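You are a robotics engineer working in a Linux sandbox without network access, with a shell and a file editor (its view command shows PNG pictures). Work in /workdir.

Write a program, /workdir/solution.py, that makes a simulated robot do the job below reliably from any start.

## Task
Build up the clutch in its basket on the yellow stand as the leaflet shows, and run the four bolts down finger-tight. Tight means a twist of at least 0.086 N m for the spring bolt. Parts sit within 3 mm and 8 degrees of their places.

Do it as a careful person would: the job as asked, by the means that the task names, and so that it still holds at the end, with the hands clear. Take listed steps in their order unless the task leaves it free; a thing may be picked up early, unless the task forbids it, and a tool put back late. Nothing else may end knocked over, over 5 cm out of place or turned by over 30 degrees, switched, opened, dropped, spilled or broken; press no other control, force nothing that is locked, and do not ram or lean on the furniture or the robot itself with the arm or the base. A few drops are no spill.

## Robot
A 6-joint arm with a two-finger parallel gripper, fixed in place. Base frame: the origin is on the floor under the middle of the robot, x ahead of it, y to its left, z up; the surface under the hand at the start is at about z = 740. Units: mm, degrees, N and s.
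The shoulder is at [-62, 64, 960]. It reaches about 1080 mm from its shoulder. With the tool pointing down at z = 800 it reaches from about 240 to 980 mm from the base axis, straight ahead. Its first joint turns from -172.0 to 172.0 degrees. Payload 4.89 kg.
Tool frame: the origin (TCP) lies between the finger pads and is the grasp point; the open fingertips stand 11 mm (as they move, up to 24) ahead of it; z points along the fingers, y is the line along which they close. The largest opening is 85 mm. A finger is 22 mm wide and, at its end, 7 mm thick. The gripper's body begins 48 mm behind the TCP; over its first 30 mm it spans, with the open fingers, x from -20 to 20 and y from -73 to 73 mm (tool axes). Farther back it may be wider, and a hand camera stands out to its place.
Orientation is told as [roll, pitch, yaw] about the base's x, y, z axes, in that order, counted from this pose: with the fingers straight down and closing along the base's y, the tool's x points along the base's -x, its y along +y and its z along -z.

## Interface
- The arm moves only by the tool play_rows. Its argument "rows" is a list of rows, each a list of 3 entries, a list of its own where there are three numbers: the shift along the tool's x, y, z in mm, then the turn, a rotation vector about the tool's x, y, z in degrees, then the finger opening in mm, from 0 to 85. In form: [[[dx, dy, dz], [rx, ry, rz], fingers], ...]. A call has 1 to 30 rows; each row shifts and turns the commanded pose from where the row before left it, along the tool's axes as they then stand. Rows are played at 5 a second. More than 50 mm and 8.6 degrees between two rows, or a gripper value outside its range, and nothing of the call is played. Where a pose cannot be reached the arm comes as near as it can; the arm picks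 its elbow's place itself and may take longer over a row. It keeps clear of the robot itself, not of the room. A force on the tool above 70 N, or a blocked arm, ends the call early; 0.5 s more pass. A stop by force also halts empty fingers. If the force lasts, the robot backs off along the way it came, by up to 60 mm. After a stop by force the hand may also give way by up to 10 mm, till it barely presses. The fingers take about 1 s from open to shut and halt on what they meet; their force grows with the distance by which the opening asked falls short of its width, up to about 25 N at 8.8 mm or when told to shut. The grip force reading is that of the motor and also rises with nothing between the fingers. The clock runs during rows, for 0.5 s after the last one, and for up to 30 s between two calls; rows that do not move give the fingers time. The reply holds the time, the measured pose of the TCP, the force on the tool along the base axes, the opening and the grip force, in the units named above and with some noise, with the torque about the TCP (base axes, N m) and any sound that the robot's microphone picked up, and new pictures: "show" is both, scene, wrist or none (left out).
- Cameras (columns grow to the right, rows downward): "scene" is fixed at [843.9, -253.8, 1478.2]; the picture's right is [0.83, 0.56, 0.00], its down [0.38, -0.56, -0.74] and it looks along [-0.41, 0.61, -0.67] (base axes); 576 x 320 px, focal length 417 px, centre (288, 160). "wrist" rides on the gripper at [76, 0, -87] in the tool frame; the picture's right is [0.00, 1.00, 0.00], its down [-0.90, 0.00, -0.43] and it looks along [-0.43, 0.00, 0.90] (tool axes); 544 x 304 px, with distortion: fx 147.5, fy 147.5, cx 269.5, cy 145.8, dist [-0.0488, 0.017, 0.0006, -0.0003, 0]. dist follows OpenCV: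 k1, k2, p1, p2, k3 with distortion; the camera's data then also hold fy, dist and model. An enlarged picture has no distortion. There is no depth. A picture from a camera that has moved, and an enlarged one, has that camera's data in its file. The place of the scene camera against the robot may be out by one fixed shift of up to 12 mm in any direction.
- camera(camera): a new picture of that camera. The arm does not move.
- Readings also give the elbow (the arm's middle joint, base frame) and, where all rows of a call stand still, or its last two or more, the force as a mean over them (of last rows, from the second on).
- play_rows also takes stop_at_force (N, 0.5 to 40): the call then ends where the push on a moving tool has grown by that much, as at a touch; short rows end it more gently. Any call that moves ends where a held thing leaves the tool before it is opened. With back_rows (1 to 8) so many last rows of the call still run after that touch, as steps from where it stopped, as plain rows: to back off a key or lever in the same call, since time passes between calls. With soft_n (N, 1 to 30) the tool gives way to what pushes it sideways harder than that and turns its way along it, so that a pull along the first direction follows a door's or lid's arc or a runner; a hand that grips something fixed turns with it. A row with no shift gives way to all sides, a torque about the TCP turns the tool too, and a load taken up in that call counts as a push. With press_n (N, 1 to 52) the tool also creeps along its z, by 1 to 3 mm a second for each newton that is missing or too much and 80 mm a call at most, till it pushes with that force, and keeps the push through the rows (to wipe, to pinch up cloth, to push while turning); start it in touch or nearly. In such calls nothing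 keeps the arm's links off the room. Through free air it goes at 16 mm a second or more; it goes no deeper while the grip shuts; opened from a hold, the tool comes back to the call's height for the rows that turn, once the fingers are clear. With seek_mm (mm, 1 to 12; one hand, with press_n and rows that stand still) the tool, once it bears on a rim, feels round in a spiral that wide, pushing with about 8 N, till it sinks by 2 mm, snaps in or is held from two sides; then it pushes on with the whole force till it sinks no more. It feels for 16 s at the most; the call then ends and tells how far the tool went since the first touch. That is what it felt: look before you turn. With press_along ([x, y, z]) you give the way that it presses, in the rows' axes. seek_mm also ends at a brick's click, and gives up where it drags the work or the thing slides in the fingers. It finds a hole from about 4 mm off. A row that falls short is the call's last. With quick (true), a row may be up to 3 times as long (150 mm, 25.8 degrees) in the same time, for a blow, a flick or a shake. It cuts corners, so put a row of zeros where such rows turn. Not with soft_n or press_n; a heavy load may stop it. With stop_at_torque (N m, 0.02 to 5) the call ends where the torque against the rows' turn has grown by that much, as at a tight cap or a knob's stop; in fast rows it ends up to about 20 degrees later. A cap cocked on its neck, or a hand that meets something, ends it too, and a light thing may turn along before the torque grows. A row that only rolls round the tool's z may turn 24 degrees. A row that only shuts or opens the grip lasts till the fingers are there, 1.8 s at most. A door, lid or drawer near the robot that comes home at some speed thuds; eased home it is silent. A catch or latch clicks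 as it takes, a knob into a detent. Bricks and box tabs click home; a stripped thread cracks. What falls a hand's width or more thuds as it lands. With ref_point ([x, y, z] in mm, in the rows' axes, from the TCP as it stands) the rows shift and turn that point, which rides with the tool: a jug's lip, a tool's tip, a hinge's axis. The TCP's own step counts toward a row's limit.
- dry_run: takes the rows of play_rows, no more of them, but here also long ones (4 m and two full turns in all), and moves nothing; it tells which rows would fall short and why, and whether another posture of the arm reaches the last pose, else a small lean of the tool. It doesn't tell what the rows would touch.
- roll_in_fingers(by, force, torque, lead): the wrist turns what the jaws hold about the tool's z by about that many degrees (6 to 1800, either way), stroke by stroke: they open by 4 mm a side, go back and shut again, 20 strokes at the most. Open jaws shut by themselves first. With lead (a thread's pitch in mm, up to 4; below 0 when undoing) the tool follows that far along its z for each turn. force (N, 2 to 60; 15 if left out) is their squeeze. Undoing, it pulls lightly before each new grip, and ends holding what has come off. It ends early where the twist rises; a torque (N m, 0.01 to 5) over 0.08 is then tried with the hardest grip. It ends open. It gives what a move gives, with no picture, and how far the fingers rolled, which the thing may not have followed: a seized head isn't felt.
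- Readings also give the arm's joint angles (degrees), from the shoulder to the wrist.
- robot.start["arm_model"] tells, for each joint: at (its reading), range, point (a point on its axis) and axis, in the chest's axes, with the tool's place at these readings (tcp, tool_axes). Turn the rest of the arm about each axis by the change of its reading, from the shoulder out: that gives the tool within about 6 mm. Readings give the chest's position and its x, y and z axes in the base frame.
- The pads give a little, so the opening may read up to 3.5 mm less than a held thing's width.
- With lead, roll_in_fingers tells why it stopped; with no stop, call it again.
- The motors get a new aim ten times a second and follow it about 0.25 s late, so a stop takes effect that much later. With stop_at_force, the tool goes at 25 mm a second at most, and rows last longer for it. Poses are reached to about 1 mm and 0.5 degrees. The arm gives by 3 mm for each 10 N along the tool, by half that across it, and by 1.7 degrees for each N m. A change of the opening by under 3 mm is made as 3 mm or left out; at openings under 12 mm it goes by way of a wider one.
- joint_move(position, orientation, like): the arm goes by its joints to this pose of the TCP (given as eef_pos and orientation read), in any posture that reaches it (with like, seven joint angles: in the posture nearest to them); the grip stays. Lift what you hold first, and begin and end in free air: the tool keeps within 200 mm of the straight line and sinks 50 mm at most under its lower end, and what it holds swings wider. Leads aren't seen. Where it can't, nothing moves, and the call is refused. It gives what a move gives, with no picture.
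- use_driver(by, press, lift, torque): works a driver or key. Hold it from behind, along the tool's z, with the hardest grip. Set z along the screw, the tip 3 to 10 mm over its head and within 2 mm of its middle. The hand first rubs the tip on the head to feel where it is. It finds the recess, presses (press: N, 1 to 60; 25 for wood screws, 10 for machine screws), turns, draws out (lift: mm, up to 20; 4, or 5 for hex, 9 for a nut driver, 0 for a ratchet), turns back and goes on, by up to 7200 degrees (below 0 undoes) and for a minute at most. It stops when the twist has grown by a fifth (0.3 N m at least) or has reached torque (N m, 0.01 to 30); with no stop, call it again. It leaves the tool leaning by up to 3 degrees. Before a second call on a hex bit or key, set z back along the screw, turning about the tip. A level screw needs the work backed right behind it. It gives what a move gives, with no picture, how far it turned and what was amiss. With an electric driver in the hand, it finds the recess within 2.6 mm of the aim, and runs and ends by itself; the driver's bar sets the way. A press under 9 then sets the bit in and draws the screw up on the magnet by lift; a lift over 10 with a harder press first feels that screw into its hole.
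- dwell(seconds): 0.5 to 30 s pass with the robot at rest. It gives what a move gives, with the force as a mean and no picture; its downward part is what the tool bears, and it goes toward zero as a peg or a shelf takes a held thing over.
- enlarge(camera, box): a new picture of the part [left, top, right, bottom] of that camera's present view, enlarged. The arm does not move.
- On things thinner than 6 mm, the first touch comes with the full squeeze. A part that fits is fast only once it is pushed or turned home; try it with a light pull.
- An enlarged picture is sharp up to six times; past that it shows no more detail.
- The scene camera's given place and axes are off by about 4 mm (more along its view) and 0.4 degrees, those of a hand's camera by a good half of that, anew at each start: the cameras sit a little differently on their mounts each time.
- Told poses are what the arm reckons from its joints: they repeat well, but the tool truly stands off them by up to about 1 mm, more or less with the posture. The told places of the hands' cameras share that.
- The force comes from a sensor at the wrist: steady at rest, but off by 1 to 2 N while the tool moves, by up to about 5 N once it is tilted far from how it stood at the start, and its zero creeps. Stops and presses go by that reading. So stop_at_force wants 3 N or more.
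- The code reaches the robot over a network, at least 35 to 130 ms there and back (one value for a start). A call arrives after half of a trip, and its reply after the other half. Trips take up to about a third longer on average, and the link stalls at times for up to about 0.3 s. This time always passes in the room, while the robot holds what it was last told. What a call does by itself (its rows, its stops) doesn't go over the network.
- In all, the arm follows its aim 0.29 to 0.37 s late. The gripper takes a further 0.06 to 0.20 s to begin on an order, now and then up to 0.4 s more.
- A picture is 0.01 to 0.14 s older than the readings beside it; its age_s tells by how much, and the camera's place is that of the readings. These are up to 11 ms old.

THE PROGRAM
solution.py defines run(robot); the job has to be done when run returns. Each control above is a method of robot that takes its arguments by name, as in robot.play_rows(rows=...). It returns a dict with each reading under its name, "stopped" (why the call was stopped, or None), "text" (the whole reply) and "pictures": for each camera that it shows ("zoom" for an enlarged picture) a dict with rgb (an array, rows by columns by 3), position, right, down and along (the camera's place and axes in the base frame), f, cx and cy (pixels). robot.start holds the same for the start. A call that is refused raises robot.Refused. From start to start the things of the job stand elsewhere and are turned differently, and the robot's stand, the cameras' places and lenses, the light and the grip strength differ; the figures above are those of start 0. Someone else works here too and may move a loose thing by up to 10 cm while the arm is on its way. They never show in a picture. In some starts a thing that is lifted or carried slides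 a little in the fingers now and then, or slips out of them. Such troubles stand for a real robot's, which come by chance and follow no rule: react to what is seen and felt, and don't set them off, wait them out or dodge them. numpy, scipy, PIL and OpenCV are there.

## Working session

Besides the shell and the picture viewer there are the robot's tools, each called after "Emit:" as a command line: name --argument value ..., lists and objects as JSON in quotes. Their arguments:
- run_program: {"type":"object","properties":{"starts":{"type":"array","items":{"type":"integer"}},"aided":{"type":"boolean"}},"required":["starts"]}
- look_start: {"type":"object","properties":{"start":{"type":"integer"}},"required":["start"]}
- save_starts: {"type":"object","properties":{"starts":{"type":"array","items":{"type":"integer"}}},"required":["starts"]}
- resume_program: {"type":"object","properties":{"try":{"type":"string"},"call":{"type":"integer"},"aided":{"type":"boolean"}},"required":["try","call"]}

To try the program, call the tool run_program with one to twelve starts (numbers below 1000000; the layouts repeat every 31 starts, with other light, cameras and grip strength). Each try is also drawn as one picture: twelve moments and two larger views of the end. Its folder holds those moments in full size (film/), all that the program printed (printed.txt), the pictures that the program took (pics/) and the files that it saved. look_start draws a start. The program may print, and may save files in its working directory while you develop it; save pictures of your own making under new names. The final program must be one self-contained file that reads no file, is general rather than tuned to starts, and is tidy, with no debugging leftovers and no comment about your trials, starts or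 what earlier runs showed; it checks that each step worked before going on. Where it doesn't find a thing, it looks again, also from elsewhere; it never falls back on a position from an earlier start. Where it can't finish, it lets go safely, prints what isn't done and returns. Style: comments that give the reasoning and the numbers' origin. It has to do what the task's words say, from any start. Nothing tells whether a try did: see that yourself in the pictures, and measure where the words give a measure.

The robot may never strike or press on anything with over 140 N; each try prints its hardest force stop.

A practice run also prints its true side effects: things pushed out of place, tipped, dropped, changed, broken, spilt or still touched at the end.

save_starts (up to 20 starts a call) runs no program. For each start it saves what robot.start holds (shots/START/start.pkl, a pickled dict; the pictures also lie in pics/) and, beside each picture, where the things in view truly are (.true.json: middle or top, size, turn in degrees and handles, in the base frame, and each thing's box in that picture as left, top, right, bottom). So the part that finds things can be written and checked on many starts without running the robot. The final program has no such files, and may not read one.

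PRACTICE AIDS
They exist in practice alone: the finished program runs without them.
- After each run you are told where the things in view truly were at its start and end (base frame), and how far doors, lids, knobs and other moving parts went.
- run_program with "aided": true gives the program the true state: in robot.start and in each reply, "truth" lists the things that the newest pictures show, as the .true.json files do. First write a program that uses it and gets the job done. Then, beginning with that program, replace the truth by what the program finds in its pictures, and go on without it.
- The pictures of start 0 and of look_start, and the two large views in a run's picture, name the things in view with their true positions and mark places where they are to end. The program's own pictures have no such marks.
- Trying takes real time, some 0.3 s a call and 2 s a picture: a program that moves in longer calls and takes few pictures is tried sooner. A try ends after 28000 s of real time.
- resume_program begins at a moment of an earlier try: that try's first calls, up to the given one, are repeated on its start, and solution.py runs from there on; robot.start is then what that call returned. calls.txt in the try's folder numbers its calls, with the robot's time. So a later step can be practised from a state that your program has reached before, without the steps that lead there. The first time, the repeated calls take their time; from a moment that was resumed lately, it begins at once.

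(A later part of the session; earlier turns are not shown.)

Emit:
run_program --starts '[0,1,2,3]' --aided true

```text
start 0: the program ran to its end; ended at 1636 s after 516 calls; force stops 0; side effects: none; picture: runs/015_start0/film.png
truly, at the start (base frame, mm): clutch basket middle [420.0, 370.0, 766.0], turned 0.0 degrees; thrust washer middle [173.0, 319.0, 758.0], turned -1.0 degrees; clutch hub middle [281.0, 186.0, 772.0], turned -67.0 degrees; friction plate middle [96.0, 246.0, 758.0], turned -1.0 degrees; steel plate middle [757.0, 265.0, 758.0], turned 0.0 degrees; friction plate middle [99.0, 396.0, 758.0], turned -1.0 degrees; steel plate middle [757.0, 415.0, 758.0], turned 0.0 degrees; friction plate middle [249.0, 392.0, 758.0], turned -1.0 degrees; pressure plate middle [629.0, 400.0, 760.0], turned -83.0 degrees; lifter pin middle [665.0, 222.0, 760.0], turned 164.0 degrees; clutch spring middle [639.0, 314.0, 761.0], turned 112.0 degrees; clutch spring middle [470.0, 260.0, 752.0], turned 59.0 degrees; clutch spring middle [464.0, 491.0, 752.0], turned 99.0 degrees; clutch spring middle [680.0, 165.0, 748.0], turned -172.0 degrees; spring bolt middle [655.0, 265.0, 764.0], turned 0.0 degrees; spring bolt middle [607.0, 313.0, 764.0], turned 0.0 degrees
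truly, at the end (base frame, mm): clutch basket middle [420.0, 370.0, 766.0], turned 0.0 degrees; friction plate middle [420.0, 370.0, 783.0], turned 1.0 degrees; pressure plate middle [420.0, 369.0, 796.0], turned -89.0 degrees; lifter pin middle [421.0, 369.0, 806.0], turned 145.0 degrees; clutch spring middle [438.0, 388.0, 805.0], turned 112.0 degrees; clutch spring middle [401.0, 387.0, 805.0], turned 0.0 degrees; clutch spring middle [439.0, 352.0, 805.0], turned 0.0 degrees; clutch spring middle [403.0, 351.0, 805.0], turned 135.0 degrees; spring bolt middle [402.0, 388.0, 816.0], turned -17.0 degrees; spring bolt middle [439.0, 351.0, 816.0], turned -36.0 degrees; spring bolt middle [402.0, 351.0, 816.0], turned 144.0 degrees; spring bolt middle [439.0, 388.0, 816.0], turned 157.0 degrees; leaflet middle [436.0, 652.0, 873.0], turned -12.0 degrees; parts board middle [682.0, 340.0, 752.0], turned 0.0 degrees; parts board middle [173.0, 319.0, 750.0], turned -1.0 degrees
2 | mean force: [0.27, -0.04, 0.64] / fingers rolled: 201.0 / strokes: 4 / stopped: the twist at the wrist rose to the torque asked for
[443 1344] == STEP 21 set a bolt in its post cpu 64
[449 1352]  locate bolt [592. 257.] -> [575.5 252.3 762.8] y30.4 t108.9 mid [586.4 257.7 758.7] 0.86 TRUE [439.0, 352.0, 816.0] y-36.0 t0 z[803.0, 829.0]
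[449 1352]  grip yaw 27 lean -40 w6.0 seat False merit -2.8 H [-1.5  0.  24.1] askew 69
[456 1367]  picked w5.6 [ 0.3 -0.9 -0.2]
[459 1378]    feel True went 4.7 of 9.0 [ 0.2 -0.2  1.2]
[461 1382]  set down [595.2 380.4 755. ] lean 4
[467 1391]  locate bolt [595. 380.] -> [583.6 376.9 750.3] y25.6 t60.7 mid [593.5 382.2 756.5] 0.88 TRUE [439.0, 352.0, 816.0] y-36.0 t0 z[803.0, 829.0]
[467 1391]  grip yaw 28 lean -50 w13.0 seat True merit 1.6 H [ 3.9  0.  42.7] askew 11
[475 1407]  picked w13.6 [ 0.5 -1.2 -0.2]
[477 1412]   in hand moved [ 0.49  0.33 -0.07] [ 1.3  1.1 -1.4] share 0.77
[477 1412]   aim off [-0.36  0.11 -0.  ] share 0.83
[479 1417]    feel True went 13.5 of 23.0 [ 0.2 -0.2  2.7]
[479 1417]  inserted [18.1 18.4 69.2] y135.1 t0.3 left -2.8
[482 1420]  confirmed bolt [439.2 389.5 808.8] y136.2 t0.2 0.66 TRUE [402.0, 389.0, 816.0] y-17.0 t0 z[803.0, 829.0]
[482 1420] == STEP 22 run a bolt down cpu 68
[486 1491] ROLL None | [438.8, 388.2, 850.1] [0.4, -0.3, 0.8] [0.05, 0.09, -0.01] 21.3 | mean force: [0.35, -0.11, 0.69] / fingers rolled: 1070.0 / strokes: 7
[487 1552] ROLL None | [438.5, 388.6, 848.2] [0.5, -0.3, 1.2] [0.05, 0.1, -0.01] 19.2 | mean force: [0.36, -0.21, 1.1] / fingers rolled: 900.0 / strokes: 6
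[488 1586] ROLL the twist at the wrist rose to the torque asked for | [439.2, 388.1, 847.8] [0.5, 0.0, 0.8] [-0.01, 0.11, 0.01] 19.2 | mean force: [0.27, -0.04, 0.85] / fingers rolled: 186.0 / strokes: 4 / stopped: the twist at the wrist rose to the torque asked for
[489 1588] == STEP 23 fit the lifter pin cpu 68
[495 1597]  locate lifter pin [666. 221.] -> [665.3 222.5 749.2] y-6.2 t0.3 mid [665.3 222.5 760.2] 0.87 TRUE [665.0, 222.0, 760.0] y164.0 t0 z[749.0, 771.0]
[495 1597]  grip yaw 15 lean -0 w16.0 seat True merit 1.4 H [ 0.  -0.  40.2] askew 0
[503 1613]  picked w16.1 [0.4 0.  0.2]
[505 1617]   in hand moved [-0.25  0.07  0.46] [ 2.9 -1.1  0. ] share 0.79
[505 1617]   aim off [ 0.35 -0.32 -0.  ] share 0.85
[509 1624]  inserted [ 0.6 -0.5 63.3] y89.6 t0.2 left 0.3
[515 1633]  confirmed lifter pin [421.  369.7 795.4] y89.2 t0.3 0.92 TRUE [421.0, 369.0, 806.0] y145.0 t0 z[795.0, 817.0]
[516 1636] END

start 1: the program ran to its end; ended at 2280 s after 863 calls; force stops 0; side effects: none; picture: runs/015_start1/film.png
truly, at the start (base frame, mm): clutch basket middle [414.0, 518.0, 766.0], turned -9.0 degrees; thrust washer middle [143.0, 426.0, 758.0], turned 2.0 degrees; clutch hub middle [220.0, 353.0, 772.0], turned 2.0 degrees; friction plate middle [70.0, 349.0, 758.0], turned 2.0 degrees; steel plate middle [757.0, 365.0, 758.0], turned 0.0 degrees; friction plate middle [65.0, 498.0, 758.0], turned 2.0 degrees; steel plate middle [757.0, 515.0, 758.0], turned 0.0 degrees; friction plate middle [215.0, 503.0, 758.0], turned 2.0 degrees; pressure plate middle [607.0, 515.0, 760.0], turned 0.0 degrees; lifter pin middle [601.0, 281.0, 751.0], turned 7.0 degrees; clutch spring middle [854.0, 428.0, 748.0], turned 94.0 degrees; clutch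 spring middle [443.0, 319.0, 752.0], turned 24.0 degrees; clutch spring middle [400.0, 329.0, 752.0], turned 94.0 degrees; clutch spring middle [597.0, 400.0, 761.0], turned 36.0 degrees; spring bolt middle [678.0, 482.0, 759.0], turned 134.0 degrees; spring bolt middle [629.0, 352.0, 759.0], turned -35.0 degrees
truly, at the end (base frame, mm): clutch basket middle [414.0, 518.0, 766.0], turned -9.0 degrees; peg middle [1210.0, 435.0, 745.0], turned -15.0 degrees; parts board middle [682.0, 440.0, 752.0], turned 0.0 degrees
 23.0 [-1.2  1.6  0.9]
[800 2015]  inserted [ 18.1 -18.5  69.3] y-134.6 t0.2 left -2.7
[803 2018]  confirmed bolt [429.8 496.4 808.5] y36.8 t0.1 0.80 TRUE [429.0, 497.0, 822.0] y-53.0 t0 z[809.0, 835.0]
[803 2018] == STEP 22 run a bolt down cpu 116
[809 2092] ROLL None | [429.5, 496.2, 850.5] [-0.2, 0.0, 0.4] [0.02, -0.05, 0.0] 18.9 | mean force: [-0.43, 0.27, 0.08] / fingers rolled: 1080.0 / strokes: 7
[810 2153] ROLL None | [429.9, 496.5, 848.9] [-0.1, 0.0, -0.2] [0.02, -0.03, 0.0] 18.9 | mean force: [-0.35, 0.17, -0.13] / fingers rolled: 900.0 / strokes: 6
[811 2186] ROLL the twist at the wrist rose to the torque asked for | [429.6, 496.6, 848.8] [-0.4, 0.5, 0.3] [-0.05, -0.07, 0.0] 18.9 | mean force: [-0.33, 0.48, 0.11] / fingers rolled: 181.0 / strokes: 4 / stopped: the twist at the wrist rose to the torque asked for
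[812 2189] == STEP 23 fit the lifter pin cpu 116
[818 2197]  locate lifter pin [603. 282.] -> [602.5 280.3 740.5] y-4.8 t0.7 mid [602.3 280.3 751.5] 0.85 TRUE [601.0, 281.0, 751.0] y7.0 t0 z[740.0, 762.0]
[818 2197]  grip yaw 15 lean -0 w16.0 seat True merit 1.4 H [-0.2 -0.  40.2] askew 1
[824 2210]  picked w15.9 [ 0.2  0.5 -0.5]
[826 2215]   in hand moved [0.   0.26 0.46] [-1.1  0.4 -0. ] share 0.90
[826 2215]   aim off [-0.21  0.05 -0.  ] share 0.88
[828 2218]    feel True went 11.1 of 12.0 [-0.6  1.3  0.6]
[828 2218]  inserted [-0.5 -0.2 64.8] y-179.7 t0.1 left 1.8
[834 2230] TROUBLE the lifter pin is not seen in its place | last refit ('lifter pin', '[414.7 516.9 794.7] y-8.9 t0.0', '[414.2 517.1 796.2] y-9.2 t0.4', np.float64(0.97))
Trying again: the lifter pin is not seen in its place.
[841 2238]  locate lifter pin [456. 594.] -> [443.8 582.8 742.9] y1.6 t29.1 mid [440.5 578.6 752.5] 0.16 TRUE [413.0, 518.0, 806.0] y69.0 t0 z[795.0, 817.0]
[841 2238] TROUBLE no lifter pin is where one was seen | last refit ('lifter pin', '[453.3 584.3 751. ] y0.0 t90.0', '[453.2 586.5 751.7] y6.9 t86.0', np.float64(0.21))
Trying again: no lifter pin is where one was seen.
[854 2259] survey lift(960,373 0.39) lift(607,363 0.36) leaflet
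[861 2275]  locate lifter pin [961. 373.] -> [974.9 384.9 739. ] y-1.1 t79.2 mid [973.7 374.2 741. ] 0.20 TRUE [413.0, 518.0, 806.0] y69.0 t0 z[795.0, 817.0]
[861 2275] TROUBLE no lifter pin is where one was seen | last refit ('lifter pin', '[969.6 382.3 741. ] y0.0 t60.0', '[970.8 383.1 741.6] y-3.3 t62.4', np.float64(0.14))
Stopped, as no lifter pin is where one was seen. Not done: fit the lifter pin.
[863 2280] END

start 2: the program ran to its end; ended at 1721 s after 604 calls; force stops 0; side effects: none; picture: runs/015_start2/film.png
truly, at the start (base frame, mm): clutch basket middle [416.0, 506.0, 766.0], turned -87.0 degrees; thrust washer middle [158.0, 440.0, 758.0], turned 0.0 degrees; clutch hub middle [293.0, 318.0, 772.0], turned 4.0 degrees; friction plate middle [83.0, 365.0, 758.0], turned 0.0 degrees; steel plate middle [757.0, 365.0, 758.0], turned 0.0 degrees; friction plate middle [83.0, 515.0, 758.0], turned 0.0 degrees; steel plate middle [757.0, 515.0, 758.0], turned 0.0 degrees; friction plate middle [233.0, 515.0, 758.0], turned 0.0 degrees; pressure plate middle [607.0, 515.0, 760.0], turned 0.0 degrees; lifter pin middle [662.0, 294.0, 760.0], turned 80.0 degrees; clutch spring middle [659.0, 332.0, 761.0], turned 135.0 degrees; clutch spring middle [533.0, 280.0, 752.0], turned -112.0 degrees; clutch spring middle [387.0, 360.0, 752.0], turned -59.0 degrees; clutch spring middle [623.0, 281.0, 752.0], turned -11.0 degrees; spring bolt middle [655.0, 365.0, 764.0], turned 0.0 degrees; spring bolt middle [607.0, 413.0, 764.0], turned 0.0 degrees
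truly, at the end (base frame, mm): clutch basket middle [416.0, 506.0, 766.0], turned -87.0 degrees; friction plate middle [416.0, 506.0, 783.0], turned -87.0 degrees; pressure plate middle [415.0, 505.0, 796.0], turned 1.0 degrees; lifter pin middle [415.0, 505.0, 806.0], turned -149.0 degrees; clutch spring middle [398.0, 524.0, 805.0], turned 46.0 degrees; clutch spring middle [398.0, 487.0, 805.0], turned -91.0 degrees; clutch spring middle [434.0, 488.0, 805.0], turned -135.0 degrees; clutch spring middle [434.0, 524.0, 805.0], turned 63.0 degrees; spring bolt middle [434.0, 524.0, 816.0], turned 77.0 degrees; spring bolt middle [397.0, 524.0, 816.0], turned -84.0 degrees; spring bolt middle [434.0, 488.0, 816.0], turned 55.0 degrees; spring bolt middle [398.0, 487.0, 816.0], turned 51.0 degrees; leaflet middle [425.0, 735.0, 873.0], turned 5.0 degrees; parts board middle [158.0, 440.0, 750.0], turned 0.0 degrees; parts board middle [682.0, 440.0, 752.0], turned 0.0 degrees
0, 488.2, 848.6] [0.2, -0.2, -0.1] [-0.01, 0.03, 0.02] 19.1 | mean force: [0.24, -0.01, -0.37] / fingers rolled: 1030.0 / strokes: 7
[530 1553] ROLL None | [434.3, 488.0, 845.6] [0.1, 0.0, 0.0] [-0.03, 0.0, 0.02] 19.1 | mean force: [0.24, -0.25, -0.04] / fingers rolled: 900.0 / strokes: 6
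[531 1587] ROLL the twist at the wrist rose to the torque asked for | [434.2, 487.9, 845.8] [0.3, 0.0, 0.1] [-0.04, 0.04, 0.0] 19.1 | mean force: [0.07, -0.08, 0.03] / fingers rolled: 227.0 / strokes: 4 / stopped: the twist at the wrist rose to the torque asked for
[532 1590] == STEP 23 fit the lifter pin cpu 69
[538 1598]  locate lifter pin [663. 290.] -> [663.  293.5 749.1] y-12.4 t0.9 mid [662.8 293.4 760.1] 0.94 TRUE [662.0, 294.0, 760.0] y80.0 t0 z[749.0, 771.0]
[538 1598]  grip yaw 15 lean -0 w16.0 seat True merit 1.4 H [-0.2 -0.  40.2] askew 1
[540 1604] TROUBLE the lifter pin has moved | last refit ('lifter pin', '[663.  293.4 749.1] y105.0 t0.9', '[662.8 295.5 749.1] y105.0 t0.9', np.float64(0.17))
Trying again: the lifter pin has moved.
[547 1613]  locate lifter pin [528. 403.] -> [529.9 415.  761.7] y12.3 t165.5 mid [531.5 412.7 751.1] 0.11 TRUE [620.0, 336.0, 756.0] y-37.0 t69 z[744.0, 768.0]
[547 1613] TROUBLE no lifter pin is where one was seen | last refit ('lifter pin', '[529.4 404.4 758.8] y-0.0 t135.0', '[533.  404.3 758.1] y37.1 t137.4', np.float64(0.07))
Trying again: no lifter pin is where one was seen.
[560 1631] survey lift(615,329 0.70) lift(560,361 0.28) leaflet
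[566 1645]  locate lifter pin [616. 330.] -> [626.8 343.  752. ] y21.0 t69.8 mid [620.2 335.1 755.8] 0.75 TRUE [620.0, 336.0, 756.0] y-37.0 t69 z[744.0, 768.0]
[566 1645]  grip yaw 50 lean 10 w16.0 seat False merit 1.9 H [-11.3   0.   29. ] askew 60
[574 1660]  picked w16.1 [-0.5  0.5  0. ]
[577 1672]    feel True went 2.3 of 9.0 [0.3 0.7 0.4]
[579 1676]  set down [594.1 502.7 760.6] lean -60
[585 1686]  locate lifter pin [594. 503.] -> [595.8 501.6 749.2] y0.5 t0.1 mid [595.8 501.6 760.2] 0.94 TRUE [595.0, 502.0, 760.0] y-117.0 t0 z[749.0, 771.0]
[585 1686]  grip yaw 30 lean -0 w16.0 seat True merit 1.4 H [-0.   0.  40.2] askew 0
[591 1698]  picked w15.6 [ 0.1 -0.4 -0.3]
[593 1703]   in hand moved [-0.85 -0.02  0.18] [-2.3 -1.3 -0.2] share 0.81
[593 1703]   aim off [ 0.06 -0.23 -0.  ] share 1.00
[597 1709]  inserted [ 0.1 -0.4 63.2] y88.2 t0.4 left 0.2
[603 1718]  confirmed lifter pin [415.3 504.9 795.1] y-0.1 t0.1 1.00 TRUE [415.0, 505.0, 806.0] y-149.0 t0 z[795.0, 817.0]
[604 1721] END

start 3: the program ran to its end; ended at 404 s after 197 calls; force stops 2, the hardest at 70 N; side effects: none; picture: runs/015_start3/film.png
truly, at the start (base frame, mm): clutch basket middle [23.0, 633.0, 766.0], turned 42.0 degrees; thrust washer middle [-129.0, 423.0, 758.0], turned 45.0 degrees; clutch hub middle [30.0, 405.0, 772.0], turned -14.0 degrees; friction plate middle [-129.0, 317.0, 758.0], turned 45.0 degrees; steel plate middle [348.0, 793.0, 758.0], turned 45.0 degrees; friction plate middle [-235.0, 423.0, 758.0], turned 45.0 degrees; steel plate middle [242.0, 899.0, 758.0], turned 45.0 degrees; friction plate middle [-129.0, 529.0, 758.0], turned 45.0 degrees; pressure plate middle [136.0, 793.0, 760.0], turned 45.0 degrees; lifter pin middle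 [242.0, 687.0, 762.0], turned 45.0 degrees; clutch spring middle [170.0, 963.0, 748.0], turned 41.0 degrees; clutch spring middle [115.0, 532.0, 752.0], turned 91.0 degrees; clutch spring middle [171.0, 561.0, 752.0], turned -66.0 degrees; clutch spring middle [324.0, 700.0, 761.0], turned 0.0 degrees; spring bolt middle [284.0, 734.0, 759.0], turned -47.0 degrees; spring bolt middle [383.0, 870.0, 750.0], turned -62.0 degrees
truly, at the end (base frame, mm): clutch basket middle [23.0, 633.0, 766.0], turned 42.0 degrees; clutch hub middle [23.0, 633.0, 791.0], turned 42.0 degrees; friction plate middle [-136.0, 311.0, 758.0], turned 48.0 degrees; steel plate middle [23.0, 633.0, 776.0], turned -48.0 degrees; friction plate middle [22.0, 593.0, 790.0], turned -41.0 degrees; steel plate middle [242.0, 899.0, 758.0], turned 45.0 degrees; friction plate middle [23.0, 634.0, 773.0], turned -49.0 degrees; pressure plate middle [136.0, 793.0, 760.0], turned 45.0 degrees; lifter pin middle [242.0, 687.0, 762.0], turned 45.0 degrees; clutch spring middle [170.0, 963.0, 748.0], turned 41.0 degrees; clutch spring middle [115.0, 532.0, 752.0], turned 91.0 degrees; clutch spring middle [171.0, 561.0, 752.0], turned -66.0 degrees; clutch spring middle [324.0, 700.0, 761.0], turned 0.0 degrees; spring bolt middle [284.0, 734.0, 759.0], turned -47.0 degrees; spring bolt middle [383.0, 870.0, 750.0], turned -62.0 degrees; spring bolt middle [95.0, 687.0, 750.0], turned -157.0 degrees
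askew 0
[137 280]  picked w17.2 [ 0.3  0.2 -0.5]
[138 285] STOPPED stopped in row 22: the held thing left the tool; the commanded pose is now the measured one
[138 285] TROUBLE a move was cut short: stopped in row 22: the held thing left the tool; the commanded pose is now the measured one | last refit ('friction plate', '[-235.4  422.3  756.5] y0.0 t0.0', '[-235.2  422.4  756.5] y-0.0 t0.2', np.float64(0.89))
Trying again: a move was cut short: stopped in row 22: the held thing left the tool; the commanded pose is now the measured one.
[146 297]  locate friction plate [-127.  315.] -> [-129.3  316.2  756.6] y-0.0 t0.1 mid [-129.3  316.2  758.1] 0.84 TRUE [-129.0, 317.0, 758.0] y45.0 t0 z[757.0, 760.0]
[146 297]  grip yaw -225 lean -0 w18.0 seat True merit 2.0 H [  0.  -50.3  22.2] askew 0
[153 311]  picked w17.2 [ 0.1  0.6 -0.9]
[155 317]   in hand moved [ 0.61 -1.28  0.44] [-0.1  0.1  0.2] share 0.89
[155 317]   aim off [-0.63 -0.56  0.  ] share 0.78
[159 323]    feel True went 9.1 of 12.0 [1.6 0.5 0.3]
[162 328] TROUBLE the friction plate has slid in the fingers | last refit ('friction plate', '[ 21.7 633.8 821.2] y-93.5 t0.2', '[ 21.7 633.5 821. ] y-93.6 t1.1', np.float64(0.34))
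Trying again: the friction plate has slid in the fingers.
[166 341]    feel True went 5.0 of 9.0 [0.8 0.8 1.3]
[168 345]  set down [-129.3  316.9  757.6] lean -0
[174 354]  locate friction plate [-129.  317.] -> [-132.5  314.3  756.5] y1.8 t0.1 mid [-132.5  314.3  758. ] 0.86 TRUE [-132.0, 315.0, 758.0] y47.0 t0 z[757.0, 760.0]
[174 354]  grip yaw -223 lean -0 w18.0 seat True merit 2.0 H [ -0.  -50.3  22.2] askew 0
[181 368]  picked w17.2 [ 0.4  0.5 -1. ]
[183 374]   in hand moved [ 0.42 -1.4   0.19] [ 0.2 -0.  -0.1] share 0.86
[183 374]   aim off [-0.7  -0.56  0.  ] share 0.79
[190 386] TROUBLE the friction plate has slid in the fingers | last refit ('friction plate', '[ 21.4 633.  822.7] y-93.7 t0.2', '[ 21.5 632.9 822.3] y-94.0 t0.5', np.float64(0.34))
Stopped, as the friction plate has slid in the fingers. Not done: fit a friction plate, fit a steel plate, fit a friction plate, fit the pressure plate, find the small parts, fit a spring, fit a spring, fit a spring, fit a spring, set a bolt in its post, run a bolt down, set a bolt in its post, run a bolt down, set a bolt in its post, run a bolt down, set a bolt in its post, run a bolt down, fit the lifter pin.
[194 398]    feel True went 3.1 of 9.0 [1.3 1.  6.7]
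[196 402]  set down [-132.8  313.9  760. ] lean 0
[197 404] END
```

View /workdir/runs/015_start0/film.png

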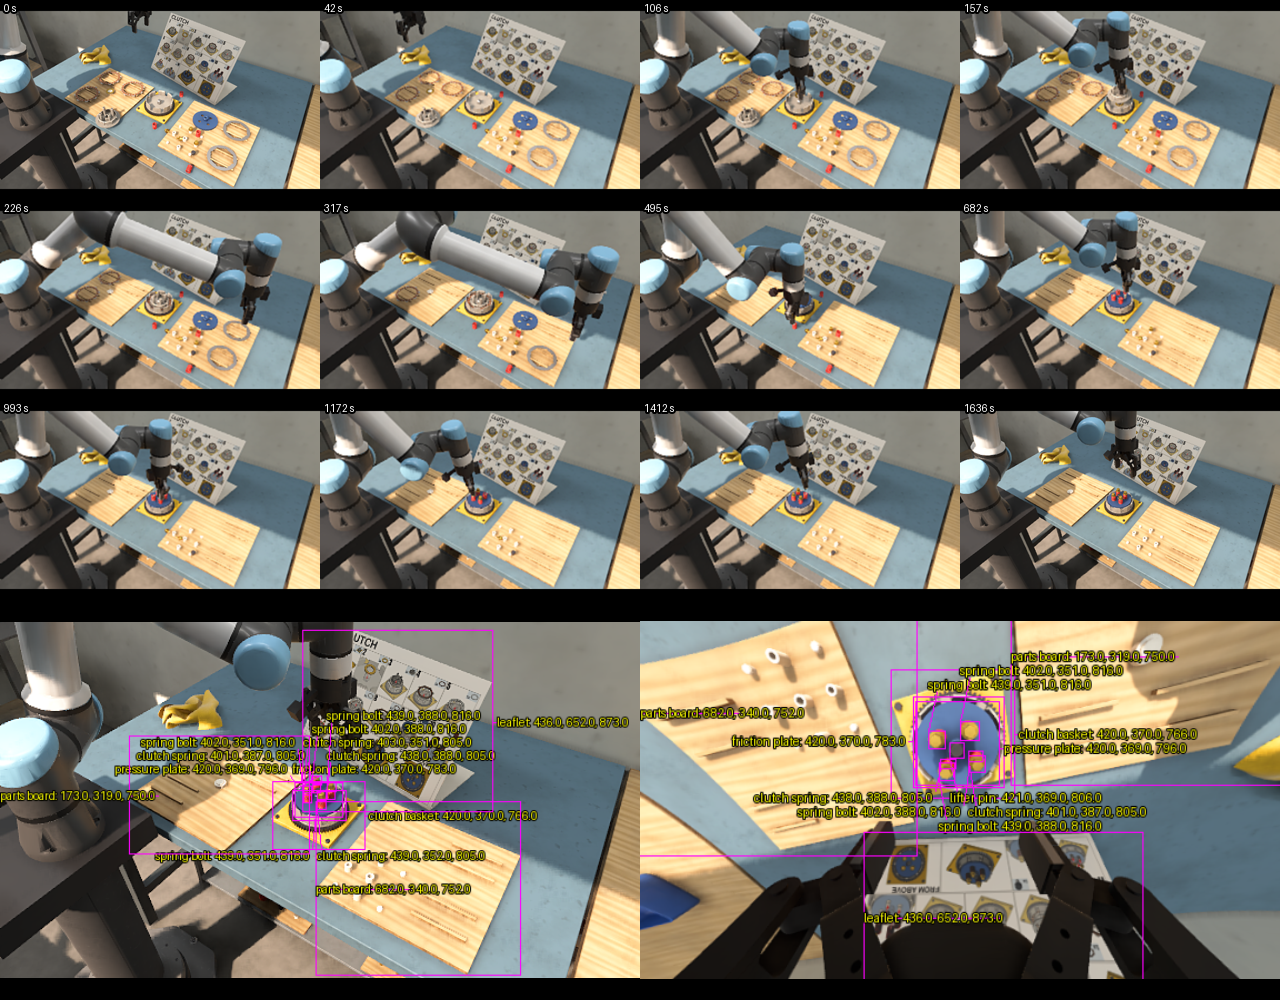

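```bash
cd /workdir; cut -c1-200 runs/015_start0/printed.txt | sed -n '1,400p' | grep -v "^\[.*== STEP" | cut -c1-150 | head -130
```

```text
[17 35]    feel True went 11.9 of 20.0 [0.3 0.1 0.5]
[18 37] cal [420.4 370.3 739.8] y-0.1 t0.0 [ 0.19 -0.07  5.29  0.05 -0.04 -0.09]
[30 54] survey thru(171,318 1.04) hub(281,188 0.87) fric(249,394 0.91) fric(99,396 0.66) fric(95,244 0.46) stee(757,414 0.96) stee(757,264 0.92) pres(
[36 86]  locate thrust washer [172. 319.] -> [172.8 320.  756.6] y0.0 t0.7 mid [172.8 320.  757.6] 0.83 TRUE [173.0, 319.0, 758.0] y-1.0 t0 z[757.0, 7
[36 86]  grip yaw 45 lean -0 w38.0 seat True merit 2.0 H [ 0.   0.  20.6] askew 0
[42 101]  picked w38.1 [ 0.1  0.  -0.4]
[44 106]   in hand moved [0.55 0.87 0.09] [-0.1 -0.7 -0. ] share 0.88
[44 106]   aim off [-0.35 -0.31  0.  ] share 0.83
[47 113]    feel True went 26.0 of 30.0 [ 0.4 -0.3  0.3]
[47 113]  inserted [-0.3 -0.2 28.5] y-45.0 t0.2 left 1.5
[53 125]  confirmed thrust washer [420.5 370.5 766.6] y-0.1 t0.4 0.88 TRUE [421.0, 370.0, 767.0] y-1.0 t0 z[766.0, 768.0]
[59 137]  locate hub [281. 188.] -> [280.9 187.1 748.8] y22.5 t0.1 mid [280.9 187.  772.3] 0.78 TRUE [281.0, 186.0, 772.0] y-67.0 t0 z[749.0, 796.0]
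[59 137]  grip yaw -23 lean -0 w63.0 seat True merit 0.0 H [ 0.   0.  48.9] askew 0
[65 152]  picked w63.3 [ 0.3  0.1 -2.3]
[67 157]   in hand moved [-0.49  0.83 -0.  ] [-0.2  0.1  0.2] share 0.81
[67 157]   aim off [-0.26 -0.37  0.  ] share 0.73
[70 164]    feel True went 32.3 of 34.0 [ 0.2  0.6 -2.2]
[70 164]  inserted [-0.3  0.3 27.9] y89.8 t0.4 left -0.1
[76 176]  confirmed hub [420.7 370.7 768.2] y89.6 t0.4 0.72 TRUE [421.0, 370.0, 791.0] y0.0 t0 z[768.0, 815.0]
[82 183]  locate friction plate [249. 394.] -> [249.5 393.  756.6] y-1.3 t0.1 mid [249.5 393.  758.1] 0.85 TRUE [249.0, 392.0, 758.0] y-1.0 t0 z[757.0
[82 183]  grip yaw 89 lean -0 w18.0 seat True merit 2.0 H [  0.  -50.3  22.2] askew 0
[88 197]  picked w17.1 [ 0.2  0.2 -0.9]
[90 203]   in hand moved [-0.39  0.32  0.23] [ 0.2 -0.2 -1. ] share 0.87
[90 203]   aim off [-0.31 -0.08 -0.  ] share 0.76
[92 207]  inserted [-0.5  0.1 51.3] y-89.9 t0.2 left -0.2
[98 218]  confirmed friction plate [420.5 370.6 771.8] y-0.8 t0.2 0.72 TRUE [420.0, 370.0, 773.0] y-91.0 t0 z[772.0, 775.0]
[104 229]  locate steel plate [757. 414.] -> [757.4 414.7 757.1] y-0.1 t0.2 mid [757.4 414.7 758.1] 0.97 TRUE [757.0, 415.0, 758.0] y0.0 t0 z[757.0, 7
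[104 229]  grip yaw 90 lean -0 w14.2 seat True merit 2.0 H [  0.  -45.2  22.3] askew 0
[111 244]  picked w13.3 [ 0.3  0.2 -1. ]
[113 250]   in hand moved [ 0.13  0.86 -0.65] [ 0.7 -0.3 -0.2] share 0.89
[113 250]   aim off [-0.35 -0.08 -0.  ] share 0.78
[116 256]  inserted [ 0.2 -0.3 55. ] y-90.0 t0.4 left -0.1
[122 266]  confirmed steel plate [420.9 371.6 775.5] y89.4 t0.2 0.72 TRUE [421.0, 371.0, 776.0] y-90.0 t0 z[775.0, 777.0]
[128 275]  locate friction plate [ 99. 397.] -> [ 99.5 396.5 756.6] y-1.3 t0.3 mid [ 99.5 396.5 758.1] 0.85 TRUE [99.0, 396.0, 758.0] y-1.0 t0 z[757.0
[128 275]  grip yaw 89 lean -0 w18.0 seat True merit 2.0 H [  0.  -50.3  22.2] askew 0
[134 288]  picked w17.1 [ 0.4  0.5 -1.1]
[136 295]   in hand moved [-0.27  0.34  0.02] [ 0.3 -0.2 -0.2] share 0.88
[136 295]   aim off [-0.19  0.16 -0.  ] share 0.76
[140 301]  inserted [-0.2  0.6 51.3] y-89.7 t0.1 left -0.3
[146 312]  confirmed friction plate [420.  370.9 777. ] y-0.3 t0.3 0.78 TRUE [420.0, 370.0, 778.0] y-90.0 t0 z[777.0, 780.0]
[152 322]  locate steel plate [757. 264.] -> [757.2 264.9 757.4] y-0.1 t0.1 mid [757.2 264.9 758.4] 0.98 TRUE [757.0, 265.0, 758.0] y0.0 t0 z[757.0, 7
[152 322]  grip yaw 90 lean -0 w14.2 seat True merit 2.0 H [ -0.  -45.2  22.3] askew 0
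[160 339]  picked w13.3 [ 0.9  0.5 -0.6]
[162 345]   in hand moved [ 0.28  1.1  -0.07] [-0.1 -0.3 -0.1] share 0.93
[162 345]   aim off [-0.43  0.04 -0.  ] share 0.77
[166 352]  inserted [ 0.   0.3 54.8] y-90.0 t0.1 left -0.2
[172 363]  confirmed steel plate [420.6 371.6 780.6] y89.8 t0.1 0.83 TRUE [421.0, 371.0, 776.0] y-90.0 t0 z[775.0, 777.0]
[178 374]  locate friction plate [ 95. 245.] -> [ 96.1 246.3 756.5] y-1.4 t0.3 mid [ 96.1 246.3 758. ] 0.85 TRUE [96.0, 246.0, 758.0] y-1.0 t0 z[757.0
[178 374]  grip yaw -1 lean -0 w18.0 seat True merit 2.0 H [  0.  -50.3  22.2] askew 0
[185 390]  picked w17.1 [ 0.9  0.3 -0.4]
[187 396]   in hand moved [-0.43  0.07 -0.49] [ 1.2  0.3 -0.4] share 0.89
[187 396]   aim off [-0.31 -0.08 -0.  ] share 0.78
[191 402]    feel True went 11.9 of 12.0 [ 1.2  0.8 -0.2]
[191 402]  inserted [-0.4 -0.1 51.4] y0.1 t0.4 left 0.2
[197 414]  confirmed friction plate [420.  371.1 782.2] y-0.1 t0.2 0.91 TRUE [420.0, 370.0, 783.0] y0.0 t0 z[782.0, 785.0]
[203 424]  locate pressure plate [627. 403.] -> [629.4 400.1 749. ] y6.5 t0.1 mid [629.4 400.1 760. ] 0.89 TRUE [629.0, 400.0, 760.0] y-83.0 t0 z[749.
[203 424]  grip yaw 6 lean -0 w22.0 seat True merit 0.0 H [ 0.  0. 35.] askew 0
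[209 437]  picked w22.0 [ 0.5  0.  -1.3]
[211 442]   in hand moved [ 0.05  0.83 -0.04] [ 0.2 -0.1 -0.1] share 0.90
[211 442]   aim off [-0.31 -0.31 -0.  ] share 0.63
[213 448]    feel True went 38.2 of 40.0 [ 0.6 -0.6  0. ]
[213 448]  inserted [ 0.2 -0.  45.1] y-0.2 t0.2 left 0.1
[219 458]  confirmed pressure plate [420.3 370.5 784.9] y89.6 t0.2 0.78 TRUE [420.0, 370.0, 796.0] y-90.0 t0 z[785.0, 807.0]
[231 475] survey spri(469,260 0.93) spri(677,172 0.87) spri(460,483 0.79) spri(639,315 0.69) bolt(656,264 0.97) bolt(607,313 0.90) bolt(526,268 0.78) 
[237 490]  locate spring [469. 260.] -> [470.1 260.5 740. ] y4.0 t0.4 mid [470.1 260.6 752. ] 1.00 TRUE [470.0, 260.0, 752.0] y59.0 t0 z[740.0, 764.0]
[237 490]  grip yaw 15 lean -0 w17.6 seat True merit 2.8 H [-0.   0.  38.2] askew 0
[244 504]  picked w16.4 [ 0.9  0.1 -0.6]
[246 509]   in hand moved [0.48 0.96 0.21] [ 1.3 -0.1 -0.1] share 0.98
[246 509]   aim off [0.35 0.07 0.  ] share 0.85
[248 514]    feel True went 29.9 of 32.0 [1.2 0.1 0.5]
[248 514]  inserted [-17.5  18.4  53.1] y45.1 t0.1 left 0.1
[251 518]  confirmed spring [401.6 389.2 793.7] y-135.3 t0.4 1.00 TRUE [401.0, 389.0, 805.0] y0.0 t0 z[793.0, 817.0]
[257 528]  locate spring [678. 173.] -> [678.3 177.8 748.7] y20.8 t89.6 mid [680.  165.9 748.8] 0.99 TRUE [680.0, 165.0, 748.0] y-172.0 t90 z[740.0, 7
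[257 528]  grip yaw -262 lean 30 w17.6 seat False merit 1.9 H [-16.4   0.   30.8] askew 60
[263 543]  picked w16.4 [1.2 0.  0.4]
[267 556]    feel True went 3.1 of 9.0 [ 1.5 -0.6  0.4]
[269 560]  set down [595.1 392.2 760.8] lean -60
[275 570]  locate spring [595. 392.] -> [594.8 393.  748.7] y0.8 t0.5 mid [594.9 393.1 760.7] 1.00 TRUE [594.0, 393.0, 761.0] y90.0 t0 z[749.0, 773.0]
[275 570]  grip yaw 0 lean -0 w17.6 seat True merit 2.8 H [ 0.   0.  38.2] askew 0
[281 583]  picked w16.4 [ 1.   0.3 -0.4]
[283 588]   in hand moved [-0.26  0.62 -0.06] [ 0.6 -0.2  0. ] share 0.89
[283 588]   aim off [-0.04  0.23 -0.  ] share 0.90
[286 594]    feel True went 30.7 of 32.0 [0.6 0.  1.2]
[286 594]  inserted [-18.5 -17.8  52.9] y134.8 t0.2 left -0.1
[289 598]  confirmed spring [402.2 352.2 793.7] y-45.3 t0.2 1.00 TRUE [402.0, 352.0, 805.0] y135.0 t0 z[793.0, 817.0]
[295 608]  locate spring [461. 483.] -> [464.2 491.6 739.4] y0.0 t0.6 mid [464.2 491.7 751.4] 1.00 TRUE [464.0, 491.0, 752.0] y99.0 t0 z[740.0, 764.0]
[295 608]  grip yaw 45 lean -0 w17.6 seat True merit 2.8 H [ 0.1  0.  38.2] askew 0
[303 624]  picked w16.4 [ 0.8  0.6 -0.7]
[305 630]   in hand moved [1.19 0.74 0.19] [ 1.7  0.2 -0. ] share 0.96
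[305 630]   aim off [ 0.24  0.11 -0.  ] share 0.83
[309 636]    feel True went 10.0 of 32.0 [0.6 0.3 0. ]
[312 640]   in hand moved [-0.13 -0.02  0.04] [ 0.2 -0.2  0. ] share 0.98
[312 640]   aim off [-0.14  0.17 -0.  ] share 0.88
[314 643]    feel True went 8.7 of 32.0 [0.8 0.1 0.3]
[317 650]    feel True went 31.1 of 32.0 [0.6 0.2 0.6]
[317 650]  inserted [ 20.1 -18.   52.4] y44.8 t0.3 left -0.6
[320 654]  confirmed spring [439.3 352.7 793. ] y44.7 t0.2 1.00 TRUE [439.0, 352.0, 805.0] y0.0 t0 z[793.0, 817.0]
[326 663]  locate spring [639. 315.] -> [639.5 314.2 748.7] y2.4 t0.5 mid [639.4 314.3 760.7] 1.00 TRUE [639.0, 314.0, 761.0] y112.0 t0 z[749.0, 773.0
[326 663]  grip yaw 45 lean -0 w17.6 seat True merit 2.8 H [ 0.1 -0.  38.2] askew 0
[332 676]  picked w17.8 [ 0.6  0.7 -0.2]
[334 680]   in hand moved [0.76 1.02 0.26] [-0.2 -0.4 -0.1] share 0.98
[334 680]   aim off [-0.28  0.2  -0.  ] share 0.85
[336 685]    feel True went 30.3 of 32.0 [0.3 0.3 1.3]
[336 685]  inserted [18.6 19.1 52.7] y135.1 t0.2 left -0.3
[339 689]  confirmed spring [439.2 389.  793.5] y134.7 t0.1 1.00 TRUE [439.0, 389.0, 805.0] y111.0 t0 z[793.0, 817.0]
[345 698]  locate bolt [657. 264.] -> [655.3 265.4 750.6] y30.6 t0.6 mid [655.4 265.4 763.4] 0.90 TRUE [655.0, 265.0, 764.0] y0.0 t0 z[751.0, 777.0]
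[345 698]  grip yaw 15 lean -0 w13.0 seat True merit 2.6 H [ 0.2  0.  42.1] askew 1
[351 711]  picked w11.9 [ 1.1  0.9 -0.5]
[353 716]   in hand moved [1.72 0.87 0.27] [-0.4  0.3  0.2] share 0.65
[353 716]   aim off [-0.18 -0.04 -0.  ] share 0.69
[355 720]    feel True went 11.6 of 23.0 [0.5 0.5 0.2]
[355 720]  inserted [-18.9  19.3  70.7] y45.1 t0.3 left -1.3
[358 724]  confirmed bolt [401.7 389.2 809.3] y-135.0 t0.3 0.86 TRUE [401.0, 389.0, 822.0] y-45.0 t0 z[809.0, 835.0]
[364 796] ROLL None | [402.6, 389.0, 849.3] [0.3, 0.4, -0.3] [-0.08, 0.04, -0.01] 19.2 | mean force: [0.43, 0.55, -0.04] / fingers rolled: 1030.0 / st
[365 857] ROLL None | [403.0, 388.4, 847.5] [0.3, 0.5, 0.3] [-0.08, 0.05, -0.01] 19.2 | mean force: [0.45, 0.27, 0.23] / fingers rolled: 900.0 / strok
[366 884] ROLL it turns too hard, or the strokes slip, at about 0.10 N m | [403.1, 388.4, 847.5] [0.7, 0.1, 0.0] [-0.02, 0.09, -0.02] 18.5 | mean forc
[373 896]  locate bolt [607. 314.] -> [607.6 313.6 750.7] y29.8 t0.9 mid [607.5 313.4 763.5] 0.88 TRUE [607.0, 313.0, 764.0] y0.0 t0 z[751.0, 777.0]
[373 896]  grip yaw 15 lean -0 w13.0 seat True merit 2.6 H [-0.2  0.  42.1] askew 1
[379 909]  picked w11.9 [ 0.6  0.2 -0.9]
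[381 914]   in hand moved [0.25 1.15 0.24] [0.4 0.6 0.3] share 0.91
[381 914]   aim off [-0.02 -0.38 -0.  ] share 0.88
[383 918]    feel True went 14.7 of 23.0 [1.4 0.6 0.9]
[383 918]  inserted [ 19.7 -18.3  68. ] y44.9 t0.1 left -4.0
[386 922]  confirmed bolt [438.8 351.9 808.1] y45.7 t0.2 0.88 TRUE [438.0, 352.0, 822.0] y-44.0 t0 z[809.0, 835.0]
[391 993] ROLL None | [438.4, 351.2, 847.6] [0.6, 0.4, 0.1] [-0.07, 0.1, 0.0] 19.2 | mean force: [0.29, 0.39, 0.47] / fingers rolled: 1040.0 / strokes
[392 1054] ROLL None | [438.5, 351.4, 846.4] [0.3, -0.1, 0.4] [-0.01, 0.06, -0.01] 19.2 | mean force: [0.38, 0.08, 0.28] / fingers rolled: 900.0 / str
[393 1087] ROLL the twist at the wrist rose to the torque asked for | [438.7, 351.3, 846.0] [0.4, -0.2, 0.5] [0.02, 0.08, 0.0] 19.2 | mean force: [0.5
[400 1097]  locate bolt [527. 269.] -> [540.  262.9 754.7] y34.3 t108.7 mid [528.7 267.1 750.6] 0.80 TRUE [439.0, 352.0, 816.0] y-36.0 t0 z[803.0, 829
[400 1097]  grip yaw -20 lean -0 w13.0 seat False merit 0.6 H [-28.7   0.   14.6] askew 109
[406 1111]  picked w12.2 [0.2 0.2 0.3]
```

```bash
cd /workdir; for s in 0 1 2 3; do echo "--- $s"; grep -E "TROUBLE|STOPPED|SHORT|SOUND|FOLLOW" runs/015_start$s/printed.txt | cut -c1-230; done; echo; for s in 0 1 2; do echo "--- $s"; grep -E "ROLL" runs/015_start$s/printed.txt | sed -E 's/mean force: [^/]*\///; s/ \/ stopped.*//' | cut -c1-190; done; grep -n "roll_in" runs/015_start0/calls.txt | head -3; ls runs/015_start0
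```

```text
--- 0
--- 1
[136 278] TROUBLE the fingers met something on their way to the friction plate | last refit ('friction plate', '[ 66.3 498.3 756.2] y1.9 t0.0', '[ 66.5 498.4 756.2] y1.8 t0.2', np.float64(0.9))
[175 351] TROUBLE the fingers did not close on the steel plate | last refit ('steel plate', '[758.1 363.9 757.1] y0.0 t0.0', '[757.8 364.  757.1] y0.0 t0.1', np.float64(0.99))
[246 491] TROUBLE the pressure plate has moved | last refit ('pressure plate', '[608.5 514.  749.1] y0.0 t0.0', '[609.3 514.5 749.1] y0.0 t0.0', np.float64(0.06))
[391 758] TROUBLE the spring does not go on | last refit ('spring', '[399.8 536.4 838.8] y-144.0 t0.3', '[399.8 536.6 838.8] y-144.0 t0.6', np.float64(1.0))
[444 852] TROUBLE the spring does not go on | last refit ('spring', '[400.4 536.2 839.1] y-144.1 t0.0', '[400.4 536.4 839. ] y-144.1 t0.7', np.float64(1.0))
[702 1663] TROUBLE the bolt has slid in the fingers | last refit ('bolt', '[400.5 536.9 838.2] y-144.1 t0.2', '[399.8 537.4 838.3] y-144.7 t0.9', np.float64(0.3))
[778 1966] TROUBLE the bolt has slid in the fingers | last refit ('bolt', '[431.  494.2 838.2] y-143.7 t0.2', '[430.9 494.2 838.3] y-144.2 t0.2', np.float64(0.28))
[834 2230] TROUBLE the lifter pin is not seen in its place | last refit ('lifter pin', '[414.7 516.9 794.7] y-8.9 t0.0', '[414.2 517.1 796.2] y-9.2 t0.4', np.float64(0.97))
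[841 2238] TROUBLE no lifter pin is where one was seen | last refit ('lifter pin', '[453.3 584.3 751. ] y0.0 t90.0', '[453.2 586.5 751.7] y6.9 t86.0', np.float64(0.21))
[861 2275] TROUBLE no lifter pin is where one was seen | last refit ('lifter pin', '[969.6 382.3 741. ] y0.0 t60.0', '[970.8 383.1 741.6] y-3.3 t62.4', np.float64(0.14))
--- 2
[295 558] TROUBLE the spring does not go on | last refit ('spring', '[434.3 521.9 838.4] y135.7 t0.1', '[434.6 522.1 838.3] y135.7 t1.2', np.float64(1.0))
[540 1604] TROUBLE the lifter pin has moved | last refit ('lifter pin', '[663.  293.4 749.1] y105.0 t0.9', '[662.8 295.5 749.1] y105.0 t0.9', np.float64(0.17))
[547 1613] TROUBLE no lifter pin is where one was seen | last refit ('lifter pin', '[529.4 404.4 758.8] y-0.0 t135.0', '[533.  404.3 758.1] y37.1 t137.4', np.float64(0.07))
--- 3
[138 285] STOPPED stopped in row 22: the held thing left the tool; the commanded pose is now the measured one
[138 285] TROUBLE a move was cut short: stopped in row 22: the held thing left the tool; the commanded pose is now the measured one | last refit ('friction plate', '[-235.4  422.3  756.5] y0.0 t0.0', '[-235.2  422.4  756.5] y-0.0 
[162 328] TROUBLE the friction plate has slid in the fingers | last refit ('friction plate', '[ 21.7 633.8 821.2] y-93.5 t0.2', '[ 21.7 633.5 821. ] y-93.6 t1.1', np.float64(0.34))
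[190 386] TROUBLE the friction plate has slid in the fingers | last refit ('friction plate', '[ 21.4 633.  822.7] y-93.7 t0.2', '[ 21.5 632.9 822.3] y-94.0 t0.5', np.float64(0.34))

--- 0
[364 796] ROLL None | [402.6, 389.0, 849.3] [0.3, 0.4, -0.3] [-0.08, 0.04, -0.01] 19.2 |  fingers rolled: 1030.0 / strokes: 7
[365 857] ROLL None | [403.0, 388.4, 847.5] [0.3, 0.5, 0.3] [-0.08, 0.05, -0.01] 19.2 |  fingers rolled: 900.0 / strokes: 6
[366 884] ROLL it turns too hard, or the strokes slip, at about 0.10 N m | [403.1, 388.4, 847.5] [0.7, 0.1, 0.0] [-0.02, 0.09, -0.02] 18.5 |  fingers rolled: 140.0 / strokes: 3
[391 993] ROLL None | [438.4, 351.2, 847.6] [0.6, 0.4, 0.1] [-0.07, 0.1, 0.0] 19.2 |  fingers rolled: 1040.0 / strokes: 7
[392 1054] ROLL None | [438.5, 351.4, 846.4] [0.3, -0.1, 0.4] [-0.01, 0.06, -0.01] 19.2 |  fingers rolled: 900.0 / strokes: 6
[393 1087] ROLL the twist at the wrist rose to the torque asked for | [438.7, 351.3, 846.0] [0.4, -0.2, 0.5] [0.02, 0.08, 0.0] 19.2 |  fingers rolled: 186.0 / strokes: 4
[440 1247] ROLL None | [401.5, 351.4, 849.4] [0.5, 0.0, 1.0] [-0.01, 0.08, 0.0] 19.2 |  fingers rolled: 1070.0 / strokes: 7
[441 1308] ROLL None | [401.6, 351.5, 848.3] [0.6, -0.2, 0.9] [0.02, 0.11, 0.0] 19.2 |  fingers rolled: 900.0 / strokes: 6
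[442 1341] ROLL the twist at the wrist rose to the torque asked for | [401.5, 351.5, 848.3] [0.5, -0.1, 0.6] [-0.01, 0.09, 0.0] 19.2 |  fingers rolled: 201.0 / strokes: 4
[486 1491] ROLL None | [438.8, 388.2, 850.1] [0.4, -0.3, 0.8] [0.05, 0.09, -0.01] 21.3 |  fingers rolled: 1070.0 / strokes: 7
[487 1552] ROLL None | [438.5, 388.6, 848.2] [0.5, -0.3, 1.2] [0.05, 0.1, -0.01] 19.2 |  fingers rolled: 900.0 / strokes: 6
[488 1586] ROLL the twist at the wrist rose to the torque asked for | [439.2, 388.1, 847.8] [0.5, 0.0, 0.8] [-0.01, 0.11, 0.01] 19.2 |  fingers rolled: 186.0 / strokes: 4
--- 1
[600 1205] ROLL None | [436.0, 532.8, 850.1] [-0.4, 0.5, 0.0] [-0.05, -0.06, 0.0] 21.1 |  fingers rolled: 1040.0 / strokes: 7
[601 1266] ROLL None | [435.8, 533.3, 848.2] [-0.4, 0.2, 0.8] [-0.01, -0.05, 0.01] 20.7 |  fingers rolled: 900.0 / strokes: 6
[602 1300] ROLL the twist at the wrist rose to the torque asked for | [435.8, 533.5, 848.5] [-0.4, 0.0, 0.2] [0.02, -0.05, 0.0] 18.9 |  fingers rolled: 181.0 / strokes: 4
[664 1491] ROLL None | [393.3, 502.0, 851.2] [-0.3, 0.9, 0.1] [-0.1, -0.03, 0.0] 18.9 |  fingers rolled: 1040.0 / strokes: 7
[665 1553] ROLL None | [392.4, 502.5, 849.4] [-0.4, 0.7, 0.1] [-0.07, -0.07, 0.0] 18.9 |  fingers rolled: 900.0 / strokes: 6
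[666 1586] ROLL the twist at the wrist rose to the torque asked for | [392.4, 502.4, 849.2] [-0.3, 0.0, 0.3] [0.02, -0.04, 0.01] 18.9 |  fingers rolled: 181.0 / strokes: 4
[741 1800] ROLL None | [399.4, 538.7, 849.5] [-0.2, 0.6, 0.2] [-0.06, -0.03, 0.0] 18.9 |  fingers rolled: 1070.0 / strokes: 7
[742 1860] ROLL None | [399.7, 539.3, 846.7] [-0.3, 0.0, -0.1] [0.02, -0.05, -0.01] 18.9 |  fingers rolled: 900.0 / strokes: 6
[743 1894] ROLL the twist at the wrist rose to the torque asked for | [399.4, 539.1, 846.8] [-0.1, 0.3, 0.1] [-0.01, -0.02, 0.01] 18.9 |  fingers rolled: 182.0 / strokes: 4
[809 2092] ROLL None | [429.5, 496.2, 850.5] [-0.2, 0.0, 0.4] [0.02, -0.05, 0.0] 18.9 |  fingers rolled: 1080.0 / strokes: 7
[810 2153] ROLL None | [429.9, 496.5, 848.9] [-0.1, 0.0, -0.2] [0.02, -0.03, 0.0] 18.9 |  fingers rolled: 900.0 / strokes: 6
[811 2186] ROLL the twist at the wrist rose to the torque asked for | [429.6, 496.6, 848.8] [-0.4, 0.5, 0.3] [-0.05, -0.07, 0.0] 18.9 |  fingers rolled: 181.0 / strokes: 4
--- 2
[425 847] ROLL None | [433.8, 524.4, 848.1] [-0.1, 0.5, -0.1] [-0.08, -0.04, -0.01] 19.1 |  fingers rolled: 1050.0 / strokes: 7
[426 907] ROLL None | [434.1, 524.9, 846.0] [-0.4, 0.2, -0.2] [-0.03, -0.08, 0.0] 19.1 |  fingers rolled: 900.0 / strokes: 6
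[427 932] ROLL the twist at the wrist rose to the torque asked for | [433.9, 524.8, 845.7] [0.0, -0.2, 0.6] [0.0, -0.03, 0.01] 19.1 |  fingers rolled: 128.0 / strokes: 3
[454 1040] ROLL None | [397.2, 487.4, 847.7] [-0.4, -0.1, -0.1] [-0.02, -0.08, 0.01] 19.1 |  fingers rolled: 1050.0 / strokes: 7
[455 1100] ROLL None | [397.6, 487.4, 846.2] [0.0, -0.3, -0.2] [0.01, -0.01, 0.0] 19.1 |  fingers rolled: 900.0 / strokes: 6
[456 1134] ROLL the twist at the wrist rose to the torque asked for | [397.5, 487.2, 845.5] [0.2, -0.3, 0.0] [0.01, 0.01, 0.0] 19.1 |  fingers rolled: 181.0 / strokes: 4
[482 1242] ROLL None | [397.1, 524.1, 848.6] [0.0, -0.1, -0.4] [-0.01, -0.03, 0.01] 21.6 |  fingers rolled: 1020.0 / strokes: 7
[483 1303] ROLL None | [396.9, 524.5, 847.0] [0.2, 0.3, -0.2] [-0.08, 0.01, 0.02] 21.6 |  fingers rolled: 900.0 / strokes: 6
[484 1338] ROLL the twist at the wrist rose to the torque asked for | [397.0, 524.3, 846.4] [0.3, 0.2, -0.3] [-0.05, 0.03, 0.02] 21.2 |  fingers rolled: 273.0 / strokes: 4
[529 1493] ROLL None | [434.0, 488.2, 848.6] [0.2, -0.2, -0.1] [-0.01, 0.03, 0.02] 19.1 |  fingers rolled: 1030.0 / strokes: 7
[530 1553] ROLL None | [434.3, 488.0, 845.6] [0.1, 0.0, 0.0] [-0.03, 0.0, 0.02] 19.1 |  fingers rolled: 900.0 / strokes: 6
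[531 1587] ROLL the twist at the wrist rose to the torque asked for | [434.2, 487.9, 845.8] [0.3, 0.0, 0.1] [-0.04, 0.04, 0.0] 19.1 |  fingers rolled: 227.0 / strokes: 4
364:364 796.0 s roll_in_fingers
365:365 857.1 s roll_in_fingers
366:366 883.6 s roll_in_fingers
calls.txt
film
film.png
log.pkl
pics
printed.txt
solution.py
```

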